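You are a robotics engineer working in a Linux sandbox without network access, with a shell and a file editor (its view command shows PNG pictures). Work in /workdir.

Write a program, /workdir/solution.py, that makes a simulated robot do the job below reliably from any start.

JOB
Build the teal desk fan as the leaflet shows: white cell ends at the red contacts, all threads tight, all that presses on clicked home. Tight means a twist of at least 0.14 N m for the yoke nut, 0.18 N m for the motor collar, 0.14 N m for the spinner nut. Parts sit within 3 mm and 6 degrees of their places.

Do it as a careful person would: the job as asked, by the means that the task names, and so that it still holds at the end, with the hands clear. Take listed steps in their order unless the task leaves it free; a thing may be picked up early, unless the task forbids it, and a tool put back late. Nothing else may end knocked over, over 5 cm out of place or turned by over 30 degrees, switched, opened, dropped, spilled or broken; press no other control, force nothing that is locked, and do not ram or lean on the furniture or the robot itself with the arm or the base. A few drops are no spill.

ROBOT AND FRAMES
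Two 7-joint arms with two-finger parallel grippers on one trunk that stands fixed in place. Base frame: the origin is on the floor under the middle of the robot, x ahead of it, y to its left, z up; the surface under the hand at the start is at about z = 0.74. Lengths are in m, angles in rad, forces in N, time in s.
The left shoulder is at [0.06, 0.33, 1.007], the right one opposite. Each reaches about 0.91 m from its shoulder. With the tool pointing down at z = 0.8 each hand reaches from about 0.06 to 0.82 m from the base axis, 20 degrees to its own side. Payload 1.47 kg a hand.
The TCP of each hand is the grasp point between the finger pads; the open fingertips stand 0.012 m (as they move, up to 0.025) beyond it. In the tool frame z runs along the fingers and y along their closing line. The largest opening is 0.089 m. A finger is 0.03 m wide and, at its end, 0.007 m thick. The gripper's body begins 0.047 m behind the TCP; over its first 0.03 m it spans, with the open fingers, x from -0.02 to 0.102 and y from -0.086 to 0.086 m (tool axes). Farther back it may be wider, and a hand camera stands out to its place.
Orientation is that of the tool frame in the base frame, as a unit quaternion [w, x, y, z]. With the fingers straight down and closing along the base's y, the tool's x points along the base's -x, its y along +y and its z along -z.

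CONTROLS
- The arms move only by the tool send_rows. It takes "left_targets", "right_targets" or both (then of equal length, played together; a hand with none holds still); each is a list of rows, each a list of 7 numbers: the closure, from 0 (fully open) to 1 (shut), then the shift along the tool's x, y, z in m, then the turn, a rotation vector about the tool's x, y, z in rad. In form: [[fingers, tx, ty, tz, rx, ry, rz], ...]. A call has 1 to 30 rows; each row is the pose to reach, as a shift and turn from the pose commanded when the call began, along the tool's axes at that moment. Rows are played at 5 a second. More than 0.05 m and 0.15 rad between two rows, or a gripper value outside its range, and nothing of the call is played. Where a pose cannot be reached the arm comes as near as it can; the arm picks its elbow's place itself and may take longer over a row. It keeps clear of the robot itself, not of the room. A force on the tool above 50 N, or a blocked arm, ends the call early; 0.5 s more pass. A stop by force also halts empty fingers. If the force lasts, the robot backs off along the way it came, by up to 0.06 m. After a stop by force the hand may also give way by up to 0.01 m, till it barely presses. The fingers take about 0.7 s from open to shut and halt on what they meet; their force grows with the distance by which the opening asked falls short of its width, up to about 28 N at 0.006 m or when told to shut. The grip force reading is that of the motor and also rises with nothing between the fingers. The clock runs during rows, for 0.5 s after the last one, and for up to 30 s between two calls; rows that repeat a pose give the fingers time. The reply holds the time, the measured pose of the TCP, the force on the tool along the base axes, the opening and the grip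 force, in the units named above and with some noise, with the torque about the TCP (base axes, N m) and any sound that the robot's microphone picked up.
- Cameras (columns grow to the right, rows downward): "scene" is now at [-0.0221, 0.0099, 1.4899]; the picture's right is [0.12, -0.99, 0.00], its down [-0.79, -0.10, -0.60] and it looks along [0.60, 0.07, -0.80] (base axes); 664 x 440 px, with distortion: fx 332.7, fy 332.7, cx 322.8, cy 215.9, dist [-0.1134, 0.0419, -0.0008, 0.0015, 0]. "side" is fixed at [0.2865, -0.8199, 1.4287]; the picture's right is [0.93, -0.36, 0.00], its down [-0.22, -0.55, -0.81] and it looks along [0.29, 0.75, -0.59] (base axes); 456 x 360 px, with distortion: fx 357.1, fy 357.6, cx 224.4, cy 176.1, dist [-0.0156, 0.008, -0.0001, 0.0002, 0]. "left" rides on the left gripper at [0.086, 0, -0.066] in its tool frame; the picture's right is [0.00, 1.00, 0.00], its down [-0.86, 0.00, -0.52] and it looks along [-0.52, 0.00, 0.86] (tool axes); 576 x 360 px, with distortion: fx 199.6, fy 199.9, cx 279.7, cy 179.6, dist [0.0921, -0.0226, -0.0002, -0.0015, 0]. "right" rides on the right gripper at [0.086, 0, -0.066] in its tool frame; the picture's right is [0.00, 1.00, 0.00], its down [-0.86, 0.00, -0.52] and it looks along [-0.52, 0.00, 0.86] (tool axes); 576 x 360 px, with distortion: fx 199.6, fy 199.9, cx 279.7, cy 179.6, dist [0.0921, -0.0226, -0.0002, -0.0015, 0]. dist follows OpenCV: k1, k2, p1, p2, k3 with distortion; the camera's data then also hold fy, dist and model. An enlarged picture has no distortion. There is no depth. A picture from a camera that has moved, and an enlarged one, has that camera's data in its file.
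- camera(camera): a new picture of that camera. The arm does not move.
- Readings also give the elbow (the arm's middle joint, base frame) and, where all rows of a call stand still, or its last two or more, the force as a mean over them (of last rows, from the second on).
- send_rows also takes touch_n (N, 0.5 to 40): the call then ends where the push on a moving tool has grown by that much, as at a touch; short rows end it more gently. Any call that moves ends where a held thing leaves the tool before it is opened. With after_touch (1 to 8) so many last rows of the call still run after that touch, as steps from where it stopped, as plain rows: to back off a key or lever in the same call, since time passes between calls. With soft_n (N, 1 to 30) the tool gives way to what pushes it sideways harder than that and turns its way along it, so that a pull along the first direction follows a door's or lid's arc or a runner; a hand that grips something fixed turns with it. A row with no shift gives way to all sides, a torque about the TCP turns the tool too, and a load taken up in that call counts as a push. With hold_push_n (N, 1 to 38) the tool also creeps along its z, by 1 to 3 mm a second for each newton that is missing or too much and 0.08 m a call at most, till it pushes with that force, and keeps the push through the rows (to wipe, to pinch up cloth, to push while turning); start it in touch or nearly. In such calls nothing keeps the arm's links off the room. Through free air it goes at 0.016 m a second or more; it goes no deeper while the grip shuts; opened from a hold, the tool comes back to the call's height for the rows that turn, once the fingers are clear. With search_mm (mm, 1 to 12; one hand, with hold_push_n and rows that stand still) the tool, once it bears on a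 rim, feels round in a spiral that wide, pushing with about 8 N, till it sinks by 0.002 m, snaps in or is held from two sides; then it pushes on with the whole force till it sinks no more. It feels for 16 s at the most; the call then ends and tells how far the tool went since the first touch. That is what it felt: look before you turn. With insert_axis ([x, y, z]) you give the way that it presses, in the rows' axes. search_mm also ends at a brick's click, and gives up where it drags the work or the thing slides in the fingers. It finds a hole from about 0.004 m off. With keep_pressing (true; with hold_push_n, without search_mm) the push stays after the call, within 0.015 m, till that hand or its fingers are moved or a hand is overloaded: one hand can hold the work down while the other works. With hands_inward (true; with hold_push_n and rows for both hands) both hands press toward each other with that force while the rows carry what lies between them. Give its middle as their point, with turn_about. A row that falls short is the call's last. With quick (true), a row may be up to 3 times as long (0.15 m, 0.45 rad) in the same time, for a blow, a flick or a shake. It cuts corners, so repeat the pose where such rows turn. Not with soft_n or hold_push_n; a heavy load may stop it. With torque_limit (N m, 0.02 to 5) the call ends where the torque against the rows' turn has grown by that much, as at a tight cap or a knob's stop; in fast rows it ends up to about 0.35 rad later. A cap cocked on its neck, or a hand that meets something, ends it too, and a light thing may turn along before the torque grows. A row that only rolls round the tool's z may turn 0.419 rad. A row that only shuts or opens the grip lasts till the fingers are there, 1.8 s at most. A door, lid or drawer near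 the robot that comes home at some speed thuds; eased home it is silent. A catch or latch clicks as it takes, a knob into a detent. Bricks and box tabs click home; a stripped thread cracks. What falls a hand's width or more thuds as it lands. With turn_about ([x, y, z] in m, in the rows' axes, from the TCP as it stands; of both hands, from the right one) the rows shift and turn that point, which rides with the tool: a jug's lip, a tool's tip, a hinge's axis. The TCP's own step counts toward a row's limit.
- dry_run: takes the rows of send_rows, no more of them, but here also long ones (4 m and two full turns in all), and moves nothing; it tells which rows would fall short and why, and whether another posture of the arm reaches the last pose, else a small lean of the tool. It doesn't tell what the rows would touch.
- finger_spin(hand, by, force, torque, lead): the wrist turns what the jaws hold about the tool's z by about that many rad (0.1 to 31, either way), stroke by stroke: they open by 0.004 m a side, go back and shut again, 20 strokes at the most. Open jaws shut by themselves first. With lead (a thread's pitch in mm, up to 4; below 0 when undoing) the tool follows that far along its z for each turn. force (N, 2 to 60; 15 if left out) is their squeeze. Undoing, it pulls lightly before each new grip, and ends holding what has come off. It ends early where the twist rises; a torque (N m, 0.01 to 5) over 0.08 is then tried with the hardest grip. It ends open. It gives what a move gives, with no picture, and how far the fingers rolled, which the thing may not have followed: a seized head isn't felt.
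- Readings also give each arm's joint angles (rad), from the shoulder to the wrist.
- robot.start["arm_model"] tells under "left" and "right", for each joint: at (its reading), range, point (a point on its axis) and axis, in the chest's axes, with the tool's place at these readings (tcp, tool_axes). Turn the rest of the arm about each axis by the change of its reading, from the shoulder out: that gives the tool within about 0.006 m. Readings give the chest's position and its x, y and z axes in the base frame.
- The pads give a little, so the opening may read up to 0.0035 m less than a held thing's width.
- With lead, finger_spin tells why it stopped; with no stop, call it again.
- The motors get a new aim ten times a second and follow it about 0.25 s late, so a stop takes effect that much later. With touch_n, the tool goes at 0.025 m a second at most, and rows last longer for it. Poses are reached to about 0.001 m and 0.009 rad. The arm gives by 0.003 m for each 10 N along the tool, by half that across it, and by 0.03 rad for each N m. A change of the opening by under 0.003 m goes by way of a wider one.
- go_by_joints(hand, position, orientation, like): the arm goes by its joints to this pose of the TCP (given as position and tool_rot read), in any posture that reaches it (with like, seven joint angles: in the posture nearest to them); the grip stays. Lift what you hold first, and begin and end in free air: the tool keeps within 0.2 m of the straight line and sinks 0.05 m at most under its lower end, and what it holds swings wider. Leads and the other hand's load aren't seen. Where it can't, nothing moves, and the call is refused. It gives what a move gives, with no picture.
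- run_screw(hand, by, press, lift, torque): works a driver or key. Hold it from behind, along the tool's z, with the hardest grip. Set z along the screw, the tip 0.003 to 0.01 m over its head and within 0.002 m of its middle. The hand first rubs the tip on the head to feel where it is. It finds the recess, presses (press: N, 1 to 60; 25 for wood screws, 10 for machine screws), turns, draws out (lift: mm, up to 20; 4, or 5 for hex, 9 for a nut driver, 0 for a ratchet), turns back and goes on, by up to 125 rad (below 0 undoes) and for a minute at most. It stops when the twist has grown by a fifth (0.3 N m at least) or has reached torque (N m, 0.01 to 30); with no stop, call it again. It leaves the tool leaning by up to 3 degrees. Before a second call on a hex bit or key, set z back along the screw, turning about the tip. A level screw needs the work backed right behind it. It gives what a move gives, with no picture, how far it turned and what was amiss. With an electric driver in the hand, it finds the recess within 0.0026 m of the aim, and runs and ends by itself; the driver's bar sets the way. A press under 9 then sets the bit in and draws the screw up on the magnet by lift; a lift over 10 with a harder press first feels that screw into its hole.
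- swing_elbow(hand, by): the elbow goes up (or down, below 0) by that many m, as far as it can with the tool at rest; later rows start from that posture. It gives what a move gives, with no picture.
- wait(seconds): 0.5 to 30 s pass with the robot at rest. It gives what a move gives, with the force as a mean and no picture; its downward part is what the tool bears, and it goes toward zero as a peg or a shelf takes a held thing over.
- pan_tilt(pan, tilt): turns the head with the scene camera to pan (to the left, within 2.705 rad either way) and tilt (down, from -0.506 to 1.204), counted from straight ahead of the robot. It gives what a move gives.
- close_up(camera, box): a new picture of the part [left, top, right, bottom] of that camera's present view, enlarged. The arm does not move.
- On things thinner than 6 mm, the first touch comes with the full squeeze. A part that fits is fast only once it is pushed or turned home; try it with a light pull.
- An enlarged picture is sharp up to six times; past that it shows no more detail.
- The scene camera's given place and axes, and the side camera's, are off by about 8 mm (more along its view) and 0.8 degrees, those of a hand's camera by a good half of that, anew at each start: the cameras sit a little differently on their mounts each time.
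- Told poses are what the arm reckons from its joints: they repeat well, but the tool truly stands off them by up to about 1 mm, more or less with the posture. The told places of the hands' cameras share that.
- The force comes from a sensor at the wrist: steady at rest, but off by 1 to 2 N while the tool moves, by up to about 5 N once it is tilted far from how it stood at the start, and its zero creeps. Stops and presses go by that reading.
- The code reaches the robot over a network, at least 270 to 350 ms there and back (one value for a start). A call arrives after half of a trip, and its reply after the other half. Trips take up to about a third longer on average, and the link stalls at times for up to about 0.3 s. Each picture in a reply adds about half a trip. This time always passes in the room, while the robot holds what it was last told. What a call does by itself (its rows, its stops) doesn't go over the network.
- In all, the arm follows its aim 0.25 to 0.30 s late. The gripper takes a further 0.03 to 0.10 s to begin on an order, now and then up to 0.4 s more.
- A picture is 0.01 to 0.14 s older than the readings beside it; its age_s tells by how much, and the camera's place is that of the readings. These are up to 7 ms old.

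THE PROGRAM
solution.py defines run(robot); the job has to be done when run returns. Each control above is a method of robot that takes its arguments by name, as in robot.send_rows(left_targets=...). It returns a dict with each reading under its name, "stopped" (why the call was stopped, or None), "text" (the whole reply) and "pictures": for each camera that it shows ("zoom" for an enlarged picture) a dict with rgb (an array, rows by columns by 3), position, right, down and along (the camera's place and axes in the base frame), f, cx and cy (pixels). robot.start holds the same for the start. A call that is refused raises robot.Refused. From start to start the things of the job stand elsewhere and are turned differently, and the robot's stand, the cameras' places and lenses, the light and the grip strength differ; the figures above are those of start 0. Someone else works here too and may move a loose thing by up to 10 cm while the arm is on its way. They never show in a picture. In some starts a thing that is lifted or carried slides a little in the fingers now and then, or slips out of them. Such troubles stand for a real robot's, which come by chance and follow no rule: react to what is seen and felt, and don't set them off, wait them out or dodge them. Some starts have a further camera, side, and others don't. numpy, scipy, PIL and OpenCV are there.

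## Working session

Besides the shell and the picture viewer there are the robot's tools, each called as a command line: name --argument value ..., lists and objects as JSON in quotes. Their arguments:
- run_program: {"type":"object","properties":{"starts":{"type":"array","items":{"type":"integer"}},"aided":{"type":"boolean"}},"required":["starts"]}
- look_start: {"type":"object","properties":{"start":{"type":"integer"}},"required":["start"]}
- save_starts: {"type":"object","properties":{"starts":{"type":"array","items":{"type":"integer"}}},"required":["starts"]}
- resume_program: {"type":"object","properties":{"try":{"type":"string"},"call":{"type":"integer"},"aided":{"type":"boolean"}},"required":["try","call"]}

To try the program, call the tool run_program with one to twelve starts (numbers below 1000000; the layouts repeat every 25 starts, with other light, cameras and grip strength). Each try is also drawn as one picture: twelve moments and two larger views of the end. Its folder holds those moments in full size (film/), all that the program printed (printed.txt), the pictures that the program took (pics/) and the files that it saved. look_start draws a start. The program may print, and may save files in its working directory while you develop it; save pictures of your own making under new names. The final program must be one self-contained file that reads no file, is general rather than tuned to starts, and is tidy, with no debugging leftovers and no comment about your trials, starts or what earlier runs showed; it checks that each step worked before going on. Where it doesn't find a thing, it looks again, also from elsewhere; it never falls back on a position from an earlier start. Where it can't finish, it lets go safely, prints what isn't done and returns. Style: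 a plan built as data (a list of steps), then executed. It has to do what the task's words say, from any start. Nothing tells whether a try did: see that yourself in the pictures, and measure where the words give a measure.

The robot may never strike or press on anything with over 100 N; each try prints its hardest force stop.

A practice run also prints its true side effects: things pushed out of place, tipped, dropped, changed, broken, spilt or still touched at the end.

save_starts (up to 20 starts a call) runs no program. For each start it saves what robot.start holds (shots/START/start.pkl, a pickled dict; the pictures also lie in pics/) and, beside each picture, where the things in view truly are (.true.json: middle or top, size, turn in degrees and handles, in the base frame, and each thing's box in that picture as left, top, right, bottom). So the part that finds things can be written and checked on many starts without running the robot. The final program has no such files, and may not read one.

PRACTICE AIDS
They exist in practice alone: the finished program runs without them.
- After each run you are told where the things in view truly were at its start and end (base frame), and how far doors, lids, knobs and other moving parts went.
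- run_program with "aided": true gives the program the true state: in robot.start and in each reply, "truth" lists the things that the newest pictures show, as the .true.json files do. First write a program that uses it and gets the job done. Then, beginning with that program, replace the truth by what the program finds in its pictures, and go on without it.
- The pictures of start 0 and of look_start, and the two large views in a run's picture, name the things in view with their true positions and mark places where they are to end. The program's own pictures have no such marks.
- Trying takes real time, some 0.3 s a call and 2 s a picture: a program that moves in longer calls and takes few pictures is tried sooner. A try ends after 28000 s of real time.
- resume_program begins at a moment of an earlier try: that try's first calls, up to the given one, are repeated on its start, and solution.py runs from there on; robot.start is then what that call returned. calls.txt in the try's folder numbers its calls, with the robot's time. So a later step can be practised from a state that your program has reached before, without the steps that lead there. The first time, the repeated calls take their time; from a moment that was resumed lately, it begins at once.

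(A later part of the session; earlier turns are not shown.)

View /workdir/v/a.png

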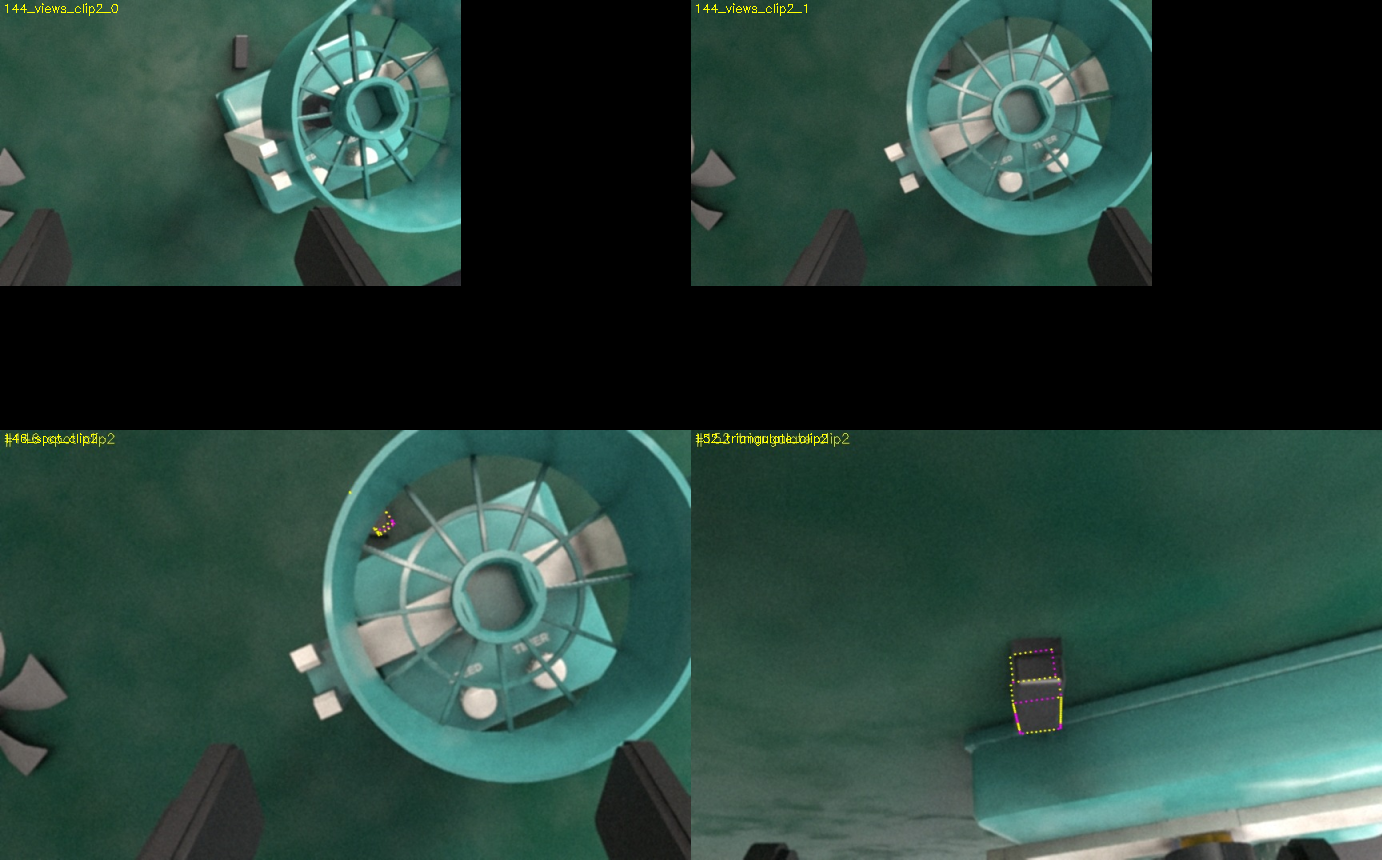

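```bash
cd /workdir; sed -n 95,303p src/detect.py; cat dev/tfind.py
```

```text
    patches["mat"] = [np.c_[points + (2 * tolerance + MM) * aside + 2 * shape.radius * sight, trust]]
    for colour, patch in patches.items():
        patch = np.vstack(patch)
        patch = patch[rng.permutation(len(patch))[:160]]
        patch = patch[~hidden_by(shape.solids, patch[:, :3], eye)][:60]
        if colour == "mat":
            patch[:, :3] += 2 * shape.radius * (eye - patch[:, :3]) / np.linalg.norm(eye - patch[:, :3], axis=1, keepdims=True)
        weight = patch[:, 3] / max(patch[:, 3].sum(), 1e-9) * len(patch) ** 0.5
        rows.append(np.c_[patch[:, :3], np.tile([0, 0, 0, COLOURS.index(colour)], (len(patch), 1)),
                          np.outer(weight, [0, 0, 1] if colour == "mat" else [0, 1, 0])])
    rows = np.vstack(rows)
    return rows[:, :3], rows[:, 3:6], rows[:, 6].astype(int), rows[:, 7:] / np.maximum(rows[:, 7:].sum(0), 1e-9)


def likeness(shape, picture, T, shifts, tolerance):
    """For the shape at T and each shift: how well its edges, its colours and the mat round it show."""
    middle, back = apply(T, shape.middle), inv(picture.camera)
    eye = apply(inv(T), picture.camera[:3, 3]) - shape.middle
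    distance = 1.3 ** round(math.log(norm(eye), 1.3))
    eye = np.round(eye / norm(eye) * 8) / 8 * distance
    points, ways, layers, weights = probes(shape, tuple(eye), tuple(T[2, :3].round() + 0), tolerance)
    shrink = shrinkage(tolerance, picture.grain(middle))
    maps = clues(picture, shrink)
    points = apply(back @ T, points)
    way = picture.pixels(points + 1e-4 * ways @ (back @ T)[:3, :3].T) - picture.pixels(points)
    slant = np.rint(np.arctan2(way[:, 1], way[:, 0]) / math.pi * SLANTS).astype(int) % SLANTS
    layers = np.where(layers < 0, len(COLOURS) + slant, layers).astype(np.int32)
    shifts = (shifts @ back[:3, :3].T).astype(np.float32)
    x, y, z = (points[:, k].astype(np.float32) + shifts[:, k, None] for k in range(3))
    scale = np.float32(picture.f / shrink) / z
    centre = ((picture.centre + 0.5) / shrink + 1).tolist()
    columns = np.clip(x * scale + centre[0], 0, maps.shape[2] - 1).astype(np.int32)
    rows = np.clip(y * scale + centre[1], 0, maps.shape[1] - 1).astype(np.int32)
    return np.float32(maps.ravel()[(layers * maps.shape[1] + rows) * maps.shape[2] + columns]) @ np.float32(weights / FULL)


def merit(marks):
    edges, colours, mat = np.moveaxis(marks, -1, 0)
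    return (edges + 0.02) ** 0.5 * (colours + 0.02) ** 0.5 * (0.5 + 0.5 * mat)


def coarseness(shape):
    return float(np.clip(shape.radius / 20, 1.25 * MM, 8 * MM))


def search(shape, picture, places, rest=np.eye(4), yaws=None, keep=3, tolerance=None):
    """The likeliest poses of a shape at the given places, best first. rest is how it lies at yaw 0."""
    tolerance = tolerance or coarseness(shape)
    if yaws is None:
        period = shape.period if abs(rest[2, 2]) > 0.99 else 2 * math.pi
        yaws = np.linspace(0, period, max(1, round(period * shape.radius / tolerance / 2.5)), endpoint=False)
    found = []
    tiles = np.round((places[:, :2] - places[:, :2].mean(0)) / 0.16)
    for tile in np.unique(tiles, axis=0):
        batch = places[np.all(tiles == tile, 1)]
        centre = batch.mean(0)
        for yaw in yaws:
            T = flat(*centre, yaw) @ rest
            merits = merit(likeness(shape, picture, T, batch - centre, tolerance))
            for _ in range(keep):
                k = np.argmax(merits)
                found.append((merits[k], shifted(T, batch[k] - centre)))
                merits[np.linalg.norm(batch - batch[k], axis=1) < 4 * tolerance] = 0
    best = []
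    for _, T in sorted(found, key=lambda item: -item[0]):
        near = [other for other in best if norm(apply(T, shape.middle) - apply(other, shape.middle)) < 6 * tolerance]
        apart = [abs(wrap(norm(rotvec(inv(other) @ T)), shape.period or 1e-6)) * shape.radius for other in near]
        if min(apart, default=1.0) > 6 * tolerance and (len(near) < 2 or len(places) == 1):
            best.append(T)
        if len(best) == keep:
            break
    return best


def polish(shape, picture, T):
    """Fits a pose that a search has given, and scores it."""
    tolerance, spread = coarseness(shape), on_level(shape, T=T)
    if picture.grain(T[:3, 3]) < tolerance / 2:
        tolerance = max(tolerance / 2.5, 0.7 * MM)
        turns = np.linspace(-3, 3, 7) * 1.5 * tolerance / shape.radius if spread[5] else [0.0]
        middle = apply(T, shape.middle)
        T = search(shape, picture, grid(middle, 4 * tolerance, tolerance), shifted(T, -middle), turns, 1, tolerance)[0]
    result = fit(shape, [picture], T, spread, 2.5 * tolerance)
    if shape is DRUM and tilt_of(T) < 0.1:
        poses = search(shape.key, picture, result.pose[None, :3, 3], keep=5, tolerance=tolerance)
        turned = [fit(shape.key, [picture], T, on_level(shape, 0.5 * MM), 2 * tolerance) for T in poses]
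        T = max(turned, key=lambda other: other.agreement).pose
        result = fit(shape, [picture], T, spread, tolerance)
    result.score = score(shape, picture, result)
    return result


def score(shape, picture, result):
    tolerance = max(coarseness(shape) / 2.5, 0.7 * MM, picture.grain(result.pose[:3, 3]))
    marks = likeness(shape, picture, result.pose, np.zeros((1, 3)), tolerance)[0]
    return float(merit(np.r_[(marks[0] + result.agreement * result.share ** 0.5) / 2, marks[1:]]))


def hollowness(shape, picture, T):
    """How much the picture speaks for (above 0) or against the underside that it would show of the shape at T."""
    ray = picture.camera[:3, 3] - T[:3, 3]
    if shape not in UNDERSIDES or T[:3, 2] @ ray > -0.3 * norm(ray):
        return 0.0
    *rings, height = UNDERSIDES[shape]
    colours = (sample(picture.smooth, picture.project(apply(T, np.c_[ring, np.full(len(ring), height)] * MM))[None]) for ring in rings)
    inner, outer = (np.percentile(colour[0], 15, axis=0) + 5 for colour in colours)
    return 1.5 * (0.8 - np.clip(min(inner / outer), 0.55, 1))


def end_for_end(shape, T, eye):
    """The pose on the bench that looks like T, but with the ends changed round."""
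    centre = shape.solids[0].corners.mean(0) if shape is NUT else shape.middle
    T, ray = T @ pose(centre, (math.pi, 0, 0)) @ pose(-centre), eye - apply(T, centre)
    return shifted(T, ray / ray[2] * (TABLE_Z - lowest(shape, T)))


def promising(shape, picture, places, rest=np.eye(4)):
    """Those places at which the picture shows some edges and enough of the shape's main colour."""
    grain = picture.grain(places.mean(0))
    shrink = shrinkage(coarseness(shape), grain)
    maps = clues(picture, shrink)
    width = 1 + 2 * int(0.8 * shape.radius / grain / shrink)
    pixels = picture.project(places + apply(rest, shape.middle))
    worth = picture.shows(pixels)
    names = {solid.colour for solid in shape.solids} if picture.cluttered else {shape.solids[shape is BOARD].colour}
    colour = maps[[name in names for name in COLOURS] + [False] * SLANTS].max(0)
    for layer in (np.float32(colour) / FULL, (np.float32(maps[len(COLOURS):].max(0)) / FULL) ** 3):
        amount = cv2.blur(layer * (layer > (UNKNOWN + 2) / FULL), (width, width))
        columns, rows = np.clip((pixels + 0.5) / shrink + 1, 0, np.array(amount.shape[::-1]) - 1).astype(int).T
        worth &= amount[rows, columns] > 0.04
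    return places[worth]


def sightings(shape, picture, places, rest=np.eye(4), keep=4):
    """Scored fits of a shape at the most likely of the given places, best first."""
    places = promising(shape, picture, places, rest)
    poses = search(shape, picture, places, rest, keep=keep) if len(places) else []
    return sorted((polish(shape, picture, T) for T in poses), key=lambda result: -result.score)


def attitudes(shape):
    """The ways in which a fallen part may be turned about its middle, 0.3 rad apart."""
    def angles(span, scale=1.0):
        return np.linspace(0, span, max(1, round(span * scale / 0.3)), endpoint=False)

    for tilt in np.arange(0, math.pi if shape in TOPPLED else 0.7, 0.3):
        for way, spin in itertools.product(angles(2 * math.pi, math.sin(tilt)), angles(shape.period)):
            T = flat(yaw=way) @ pose(rotvec=(0, tilt, 0)) @ flat(yaw=spin - way) @ pose(-shape.middle)
            if shape is not CELL or abs(T[2, 1]) < 0.08:
                yield T


def fit_freely(shape, pictures, T, reach):
    """Fits a part's height and slant, too, to pictures taken at different places, and scores the result."""
    spread = (0.01, 0.01, 0.01, 0.0 if shape is CELL else 0.2, 0.2, 0.2 if shape.period else 0.0)
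    result = fit(shape, pictures, T, spread, reach, T @ pose(shape.middle))
    result.score = float(np.mean([score(shape, picture, result) for picture in pictures]))
    return result


def rating(shape, pictures, T, shifts, tolerance):
    """How much all pictures look like the shape at T with each shift; not at all where it sinks into the bench."""
    ratings = np.float32(lowest(shape, T) + shifts[:, 2] > TABLE_Z - tolerance)
    for picture in pictures if ratings.any() else ():
        ratings[ratings > 0] *= merit(likeness(shape, picture, T, shifts[ratings > 0], tolerance))
    return ratings


def home_in(shape, pictures, T, tolerance):
    """Shifts and turns a pose step by step to where the pictures look most like the shape; gives its rating, too."""
    steps = np.mgrid[-1:2, -1:2, -1:2].reshape(3, -1).T * 0.7 * tolerance
    turns = [np.zeros(3)] + [axis * k for axis in np.eye(3)[shape is CELL:2 + bool(shape.period)] for k in BOTH]
    for _ in range(6):
        poses = [T @ pose(shape.middle, turn * tolerance / shape.radius) @ pose(-shape.middle) for turn in turns]
        ratings = np.array([rating(shape, pictures, other, steps, tolerance) for other in poses])
        turn, step = np.unravel_index(np.argmax(ratings), ratings.shape)
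        T = shifted(poses[turn], steps[step])
        if not turn and not steps[step].any():
            break
    return ratings.max(), T


def distinct(shape, rated, apart, keep, possible):
    """The best of some rated poses that are possible and differ from each other."""
    marks, best = [shape.middle, shape.middle + UP * shape.radius, shape.middle + (shape.radius * bool(shape.period), 0, 0)], []
    for _, T in sorted(rated, key=lambda item: -item[0]):
        alike = np.array([apply(like, marks) for like in likenesses(shape, T)[:5 if shape.period else 1]])
        if all(np.linalg.norm(alike - apply(other, marks), axis=2).max(1).min() > apart for other in best) and possible(T):
            best.append(T)
        if len(best) == keep:
            break
    return best


def search_freely(shape, pictures, places, tolerance, possible):
    """Scored fits of a shape that is turned any way, with its middle near one of the places, best first."""
    for picture in pictures:
        places = promising(shape, picture, places, pose(-shape.middle)) if len(places) else places
    rated, tiles = [], np.round((places[:, :2] - places[:, :2].min(0, initial=9)) // 0.08)
    for tile, attitude in itertools.product(np.unique(tiles, axis=0), attitudes(shape)):
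        batch = places[np.all(tiles == tile, 1)]
        ratings = rating(shape, pictures, shifted(attitude, batch.mean(0)), batch - batch.mean(0), tolerance)
        rated.append((ratings.max(), shifted(attitude, batch[np.argmax(ratings)])))
    for keep in (60, 40, 15):
        rated = [home_in(shape, pictures, T, tolerance) for T in distinct(shape, rated, 3 * tolerance, keep, possible)]
        tolerance = max(tolerance / 2, MM)
    fits = [fit_freely(shape, pictures, T, 3 * MM) for T in distinct(shape, rated, 2 * MM, 10, possible)]
    fits = [fit_freely(shape, pictures, result.pose, 1.5 * MM) for result in fits]
    return sorted((result for result in fits if possible(result.pose)), key=lambda result: -result.score - result.agreement)
import sys,time
args=sys.argv[1:]
from ck import *
import ck
CASES=dict(pos=['025_start53/024','025_start56/120','025_start59/048','025_start59/079','025_start60/057','025_start60/069','025_start60/094'],
 neg=['025_start54/060','025_start54/079','025_start54/089','025_start54/107','025_start54/118','025_start54/131','025_start54/143','025_start54/151','025_start51/020','025_start60/055','025_start60/089','025_start56/115'])
NEAR={'025_start53/024':(0.48,-0.05,0.76),'025_start56/120':(0.40,-0.05,0.87),'025_start59/048':(0.34,0.1,0.78),'025_start59/079':(0.43,0.06,0.83),
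'025_start60/057':(0.31,0.03,0.755),'025_start60/069':(0.31,0.03,0.755),'025_start60/094':(0.31,0.03,0.755)}
class Tube:
    def __init__(s,at,r): s.eye=np.array([-0.02,0,1.49]); s.ray=(np.array(at)-s.eye)/norm(np.array(at)-s.eye); s.r=r
    def within(s,p,rise=0): return p[np.linalg.norm(np.cross(p+UP*rise-s.eye,s.ray),axis=1)<s.r]
def loadviews(case):
    run,n=case.split('/')
    DEV['robot']=None
    world,(name,centre,radius,*cone),ds=Loader(open(f'/workdir/runs/{run}/fits/{n}_views.pkl','rb')).load()
    pics=[]
    for d in ds:
        t=d['told']
        p=Picture(dict(rgb=d['rgb'],position=t[:3,3],right=t[:3,0],down=t[:3,1],along=t[:3,2],f=d['f'],cx=d['centre'][0],cy=d['centre'][1]),inv(t)@d['camera'],d['cast'])
        p.screen(fingers_shape(0.091),d['fingers']); pics.append(p)
    eyes=Eyes.__new__(Eyes); eyes.world=world; eyes.landmarks=[]
    for q in world.parts.values(): q.pixel=None
    eyes.cone=cone[0] if cone else Cone(); world.parts[name].pose=None
    return eyes,world.parts[name],pics,centre,radius
if __name__=='__main__':
    tiles=[]
    for case in sum((CASES.get(a,[a]) for a in args[1:]),[]):
        eyes,part,pics,centre,radius=loadviews(case)
        print('==',case,part.name,radius); t=time.time()
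        best=[]
        def tr(*a):
            print('  ',*[round(x,2) if isinstance(x,float) else x for x in a if not isinstance(x,(Fit,Picture,Shape))]) if a[0]=='on things' else 0
            if a[0]=='on things': best.append(next(x for x in a if isinstance(x,Fit)))
        ck.trace=tr
        if hasattr(eyes,'look_over'): eyes.look_over(pics[0],centre,radius)
        where=eyes.cone
        if case in NEAR:
            where=Tube(NEAR[case],part.shape.radius+0.012)
        ok=eyes.on_things(part,pics,centre,radius,where)
        if ok: Saver(open(f'/tmp/w_{case.replace("/","_")}.pkl','wb')).dump((eyes.world,part.name))
        print('  ->',ok,round(time.time()-t,1),'s')
        im=pics[0].rgb[...,::-1].astype(np.uint8).copy()
        if best: draw(im,pics[0],part.shape,best[0].pose,(0,255,255) if ok else (255,0,255))
        f=f'/tmp/tf_{case.replace("/","_")}.jpg'; cv2.imwrite(f,im); tiles.append(f)
    os.system(f'python /workdir/dev/mont.py /tmp/{args[0]}.jpg 4 0.7 '+' '.join(tiles))
```

```bash
cd /workdir; wc -l src/*.py; cat src/eyes.py
```

```text
   247 src/arm.py
   452 src/builder.py
   303 src/detect.py
   285 src/eyes.py
   103 src/geom.py
   157 src/grips.py
   461 src/handler.py
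   147 src/parts.py
   200 src/picture.py
   210 src/shape.py
   162 src/world.py
  2727 total


# --------------------------------------------------------------------------
# Looking: the survey of the bench, close looks, and the hand cameras' mounts
# --------------------------------------------------------------------------

LIKELY = 0.55
AGREED = 0.5
CONVINCING = 1.3
MOUNT_SPREAD = (5 * MM, 5 * MM, 8 * MM, 0.012, 0.012, 0.012)


def plausibility(sight):
    """Where it fits about as well either way, a part is taken to stand upright."""
    return sight.score - 0.05 * toppled(sight.pose)


class Cone:
    """What a camera sees within some pixels of its picture; without these, everything."""

    def __init__(self, picture=None, pixels=None):
        self.eye, self.walls = np.zeros(3), np.zeros((0, 3))
        if picture:
            hull = cv2.convexHull(pixels)[:, 0]
            rays = np.c_[(hull - picture.centre) / picture.f, np.ones(len(hull))] @ picture.camera[:3, :3].T
            self.eye, self.walls = picture.camera[:3, 3], np.cross(rays, np.roll(rays, -1, 0))

    def within(self, places, rise=0.0):
        return places[np.all((places + UP * rise - self.eye) @ self.walls.T > 0, 1)]


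class Eyes:
    def __init__(self, robot, world):
        self.robot, self.world = robot, world
        self.scene = Camera(robot, "scene")
        self.survey_view, self.landmarks, self.noted = None, [], None

    def find_bench(self):
        """Finds the leaflet and, by it, the bench."""
        self.robot.pan_tilt(pan=0.0, tilt=0.9)
        picture = self.scene.photo()
        start = search(LEAFLET, picture, grid((0.85, 0, TABLE_Z), 0.25, 0.01), yaws=(-0.05, 0, 0.05), keep=1)[0]
        self.world.leaflet.pose = fit(LEAFLET, [picture], start, on_level(LEAFLET), 0.02).pose
        picture.screen(LEAFLET, self.world.leaflet.pose)
        places = grid(apply(self.world.leaflet.pose, (-0.22, 0, 0)), 0.1, 0.01)
        start = search(BENCH, picture, places, yaws=(-0.02, 0, 0.02), keep=1)[0]
        self.world.bench = fit(BENCH, [picture], start, on_level(BENCH), 0.02).pose

    def check_leaflet(self):
        """Measures the leaflet's place anew, with what has been learnt about the scene camera."""
        leaflet = self.world.leaflet
        picture = self.scene.photo(bounds(LEAFLET, leaflet.pose, 0.03))
        sight = fit(LEAFLET, [picture], leaflet.pose, on_level(LEAFLET), 0.02)
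        sight = fit(LEAFLET, [picture], sight.pose, on_level(LEAFLET), 0.012)
        trace("leaflet", "", sight.agreement, sight.values * 1000, sight, picture, LEAFLET)
        if sight.agreement > AGREED - 0.05:
            leaflet.pose, leaflet.doubt = sight.pose, 3 * MM

    def overview(self):
        """The whole bench as the scene camera shows it."""
        corners = [[(x + i, y + k, z) for i in (0, 0.42) for k in (0, 0.42) for z in (0, 0.03)]
                   for x in (-0.42, -0.02) for y in (-0.6, -0.21, 0.18)]
        tiles = [self.scene.enlarge(apply(self.world.bench, tile)) for tile in corners]
        return Picture(mosaic(tiles), self.scene.correction, self.scene.cast)

    def survey(self):
        """Looks over the whole bench for all parts."""
        picture = self.overview()
        self.survey_view = picture.view()
        for part in self.world.parts.values():
            part.pose = None
        self.sort_out(picture, list(self.world.parts.values()))
        for part in self.world.standing([self.world.leaflet]):
            part.pixel, part.doubt = picture.project(part.middle), 0.012

    def changes(self):
        """Cones round what looks different to the scene camera than at the last call."""
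        picture = self.scene.photo()
        before, self.noted = self.noted, np.sqrt(picture.smooth + 10).astype(np.float16)
        change = np.linalg.norm(np.float32(self.noted - (self.noted if before is None else before)), axis=2)
        changed = cv2.dilate(np.uint8(change > max(0.7, 8 * np.median(change))), np.ones((7, 7)))
        outlines = cv2.findContours(changed, cv2.RETR_EXTERNAL, cv2.CHAIN_APPROX_SIMPLE)[0]
        trace("CHANGES", float(np.median(change)) * 10, [(*cv2.boundingRect(o), cv2.contourArea(o)) for o in outlines], picture, change)
        return tuple(Cone(picture, outline) for outline in outlines if cv2.contourArea(outline) > 80)

    def candidates(self, part, picture, places):
        """What could be a lost part that lies any way on the mat, best first."""
        view = picture.view()
        for other in self.world.standing():
            view.screen(other.shape, other.pose)
        sights = [sight for rest in rests(part.shape) for sight in sightings(part.shape, view, places, rest, 3)]
        return sorted(sights, key=lambda sight: -plausibility(sight))

    def on_mat(self, part, pictures, centre, radius, cone):
        """Looks in two pictures for a lost part on the mat; tells whether both show it in the same place."""
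        places = cone.within(grid((*centre[:2], TABLE_Z), radius, 1.5 * coarseness(part.shape)), part.shape.middle[2])
        for sight in self.candidates(part, pictures[0], places)[:3] if len(places) else ():
            trace("on mat", part.name, sight.score, sight.agreement, apply(sight.pose, part.shape.middle), tilt_of(sight.pose), sight, pictures[0], part.shape)
            if sight.score > LIKELY + 0.05 and sight.agreement > AGREED - 0.05 and not part.ruled_out(sight.pose):
                part.pose, part.doubt, part.unsure = sight.pose, 2 * MM, True
                other = self.spot(part, pictures[1], 6 * MM)
                if other.score > LIKELY + 0.05 and norm(apply(other.pose, part.shape.middle) - part.middle) < 2.5 * MM:
                    return True
                part.pose = None
        return False

    def on_things(self, part, pictures, centre, radius, cone):
        """Looks in two pictures for a lost part that rests on other things; tells whether they show it."""
        shape, views = part.shape, [picture.view(cluttered=True) for picture in pictures]
        for other, view in itertools.product(self.world.standing(), views):
            view.screen(other.shape, other.pose)
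        tolerance = max(shape.radius / 8, 2 * MM)
        places = cone.within(self.world.nooks(shape, grid((*centre[:2], TABLE_Z), radius, 1.5 * tolerance), 1.5 * tolerance))

        def possible(T):
            return not part.ruled_out(T) and self.world.possible(shape, T)

        for sight in search_freely(shape, views, places, tolerance, possible)[:1]:
            trace("on things", part.name, sight.score, sight.agreement, sight.share, apply(sight.pose, shape.middle), tilt_of(sight.pose), sight, views[0], shape)
            if sight.score + sight.agreement > CONVINCING - 0.05 * part.searches:
                part.pose, part.doubt, part.aslant, part.fallen = sight.pose, MM, True, True
        return part.pose is not None

    def sort_out(self, picture, wanted):
        """Gives the wanted parts the likeliest of what the picture shows, the large ones first."""
        picture.screen(LEAFLET, self.world.leaflet.pose)
        large = [part for part in wanted if part.shape.radius > 0.05 or part.shape in (CELL, RACK)]
        for group in [[part] for part in large] + [[part for part in wanted if part not in large]]:
            seen = {shape: sightings(shape, picture, self.world.places(1.5 * coarseness(shape)), keep=2 + 4 * (len(group) > 1))
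                    for shape in {part.shape for part in group}}
            while group:
                rated = [(score(part.shape, picture, sight), part, sight) for part in group for sight in seen[part.shape]]
                value, part, sight = max(rated, key=lambda item: item[0], default=(0, None, None))
                if value < (0.42 if part and part.shape in (CELL, RACK) else LIKELY):
                    break
                part.pose = sight.pose
                picture.screen(part.shape, part.pose)
                group = [other for other in group if other is not part]
                trace("seen", part.name, value, sight, picture, part.shape)
        for part in wanted:
            if part.shape is CELL and part.pose is not None and self.world.on_rack(part.pose):
                ray = picture.camera[:3, 3] - part.middle
                part.pose, part.aslant = shifted(part.pose, ray * RACK_FLOOR / ray[2]), True

    def settle(self, part, T, doubt=0.0):
        """Notes a well measured pose, and corrects by it what only the scene camera has seen."""
        moved = part.pose is None or norm(T[:2, 3] - part.pose[:2, 3]) > 2 * part.doubt + 5 * MM
        part.pose, part.doubt = T, doubt
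        pixel, part.pixel = part.pixel, None
        if pixel is None or moved:
            return
        self.landmarks.append((pixel, part.middle))
        pixels, points = (np.array(x) for x in zip(*self.landmarks))
        view = self.survey_view

        def misses(x):
            seen = view.pixels(apply(inv(view.told @ nudge(x)), points))
            return np.r_[(seen - pixels).ravel() / 1.5, x / (0.008, 0.008, 0.012, 0.014, 0.014, 0.014)]

        self.scene.correction = nudge(least_squares(misses, np.zeros(6), loss="soft_l1", x_scale=0.01).x)
        view.camera = view.told @ self.scene.correction
        for other in self.world.standing():
            if other.pixel is not None:
                ray = view.camera[:3, :3] @ np.r_[(other.pixel - view.centre) / view.f, 1]
                middle = view.camera[:3, 3] + ray * (other.middle[2] - view.camera[2, 3]) / ray[2]
                other.pose = shifted(other.pose, middle - other.middle)
                other.doubt = min(other.doubt, 2 * MM + 0.02 * np.linalg.norm(points - middle, axis=1).min())

    def among_others(self, part, picture):
        """The picture, with the well known things near a part noted in it."""
        view = picture.view(cluttered=part.aslant)
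        for other in self.world.standing([part]):
            if other.doubt < 5 * MM and other.shape is not RACK and norm(other.middle - part.middle) < 0.25:
                view.screen(other.shape, other.pose)
        return view

    def spot(self, part, picture, radius, any_way=False):
        """Finds a loose part within radius of where it is thought to lie."""
        def rating(sight):
            return plausibility(sight) + 0.2 * sight.agreement + 0.06 * sight.pose[:3, 2] @ part.pose[:3, 2]

        view, shape = self.among_others(part, picture), part.shape
        centre = np.r_[part.middle[:2], TABLE_Z]
        places = grid(centre, radius, 1.5 * coarseness(shape))
        ways = [shifted(part.pose, -centre)] + rests(shape) * any_way
        poses = [T for rest in ways for T in search(shape, view, places, rest, keep=2 + 2 * (radius > 0.04))]
        sight = max((polish(shape, view, T) for T in poses), key=rating)
        if (180, 0) in TOPPLED.get(shape, ()) and (any_way or toppled(sight.pose)):
            other = polish(shape, view, end_for_end(shape, sight.pose, view.camera[:3, 3]))
            sight = max(sight, other, key=lambda end: rating(end) + hollowness(shape, view, end.pose))
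        trace("spot", part.name, sight.score, sight, view, shape)
        return sight

    def locate(self, part, picture, start=None):
        """Fits a fitted part's place on its level, where the other parts of the fan may hide it."""
        view, shape, start = picture.view(), part.shape, part.pose if start is None else start
        for other in self.world.fan():
            if other is not part:
                view.screen(other.shape, other.pose)
        sight = fit_widely(shape, view, start, on_level(shape, 2 * MM, 0.025))
        if sight.agreement < AGREED:
            wider = fit_widely(shape, view, start, on_level(shape, 4 * MM, 0.07))
            sight = max(sight, fit_widely(shape, view, wider.pose, on_level(shape, MM, 0.01)), key=lambda one: one.agreement)
        if sight.doubt[5] > 0.008:
            sight.pose[:3, :3] = start[:3, :3]
        trace("locate", part.name, sight.agreement, sight.share, twist(inv(part.pose) @ sight.pose) * 1000, sight.doubt[5] * 1000, sight, view, shape)
        return sight

    def find_fan(self):
        """Finds the fan with the scene camera."""
        shell = self.world.parts["shell"]
        part = shell if shell.fitted else self.world.parts["base"]
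        picture, centre = self.overview(), np.r_[part.middle[:2], TABLE_Z]
        for other in self.world.loose():
            picture.screen(other.shape, other.pose)
        places = grid(centre, 0.12, 1.5 * coarseness(part.shape))
        poses = search(part.shape, picture, places, shifted(part.pose, -centre), np.linspace(-0.6, 0.6, 9), 4)
        sight = max((polish(part.shape, picture, T) for T in poses), key=lambda result: result.score)
        trace("fan", part.name, sight.score, twist(inv(part.pose) @ sight.pose) * 1000, sight, picture, part.shape)
        if sight.score > 0.4:
            self.world.move_fan(part, sight.pose)

    def triangulate(self, part, pictures):
        """Fits the height and slant of a part, too, from pictures taken at different places."""
        views, shape = [self.among_others(part, picture) for picture in pictures], part.shape
        frame = part.pose @ pose(shape.middle)
        ray = views[0].camera[:3, 3] - part.middle
        starts = [shifted(frame @ pose(rotvec=(0, pitch, 0)) @ pose(-shape.middle), ray / ray[2] * rise)
                  for pitch in (-0.2, 0, 0.2) for rise in (-6 * MM, 0, 6 * MM)]
        sight = max((fit_freely(shape, views, T, 3 * MM) for T in starts), key=lambda result: result.agreement)
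        trace("triangulate", part.name, sight.agreement, sight.pose[:3, 3] * 1000, tilt_of(sight.pose), sight, views[0], shape)
        return sight

    def glance(self, picture, parts, radius=0.0):
        """Improves the places of those of the parts that a picture shows well."""
        for part in parts:
            in_view = picture.shows(picture.project(bounds(part.shape, part.pose))).all()
            if in_view and picture.grain(part.middle) < 1.3 * MM:
                sight = self.spot(part, picture, max(radius, 1.5 * part.doubt + 4 * MM))
                if sight.score > 0.7 and sight.share > 0.8:
                    self.settle(part, sight.pose, 1.5 * MM)

    def gauge(self, part, picture):
        """Where a part seems to be, at whatever height, to a camera whose mount is not yet known."""
        sight = self.spot(part, picture, 0.04)
        for rises in (range(-20, 21, 4), (-2, 0, 2)):
            ray = picture.camera[:3, 3] - apply(sight.pose, part.shape.middle)
            poses = (shifted(sight.pose, ray / ray[2] * rise * MM) for rise in rises)
            sight = max((polish(part.shape, picture, T) for T in poses), key=lambda result: result.score)
        trace("gauge", part.name, sight.score, sight.agreement, sight.pose[:3, 3] * 1000)
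        return sight

    def calibrate(self, arm, part, pictures):
        """Works out how a hand's camera sits from pictures of one part taken from several sides."""
        sights = [self.gauge(part, picture) for picture in pictures]
        views = [(picture, sight) for picture, sight in zip(pictures, sights) if sight.score > LIKELY]
        if len(views) < 3:
            part.lose()
            raise Trouble(f"the {arm.side} hand's camera does not show the {part.name}")
        start = raised(views[0][1].pose, TABLE_Z - views[0][1].pose[2, 3])
        marks = bounds(part.shape, np.eye(4))
        spread = np.array([*on_level(part.shape), *MOUNT_SPREAD])

        def placing(x):
            return [inv(picture.told @ nudge(x[6:])) @ start @ nudge(x[:6]) for picture, _ in views]

        def misses(x):
            return np.concatenate([x] + [(picture.pixels(apply(place, marks)) - picture.project(apply(sight.pose, marks))).ravel() / 3
                                         for (picture, sight), place in zip(views, placing(x * spread))])

        rough = least_squares(misses, np.zeros(12), loss="soft_l1").x * spread
        pictures = [picture for picture, _ in views]
        sight_line = np.mean([apply(place, part.shape.middle) for place in placing(rough)], 0)
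        guesses = [rough + np.r_[np.zeros(6), sight_line / norm(sight_line) * depth * MM, 0, 0, 0] for depth in range(-4, 5, 2)]
        for _ in range(2):
            results = [(adjust(part.shape, pictures, lambda x: placing(guess + x), spread, 2.5 * MM), guess) for guess in guesses]
            result, guess = max(results, key=lambda item: item[0].agreement)
            agreement, values = result.agreement, guess + result.values
            guesses = [values]
        trace("calibrate", arm.side, agreement, values[6:] * 1000)
        if agreement < AGREED + 0.05:
            part.lose()
            raise Trouble(f"the pictures of the {part.name} do not agree with each other")
        arm.camera.correction, arm.calibrated = nudge(values[6:]), True
        self.settle(part, start @ nudge(values[:6]))
```

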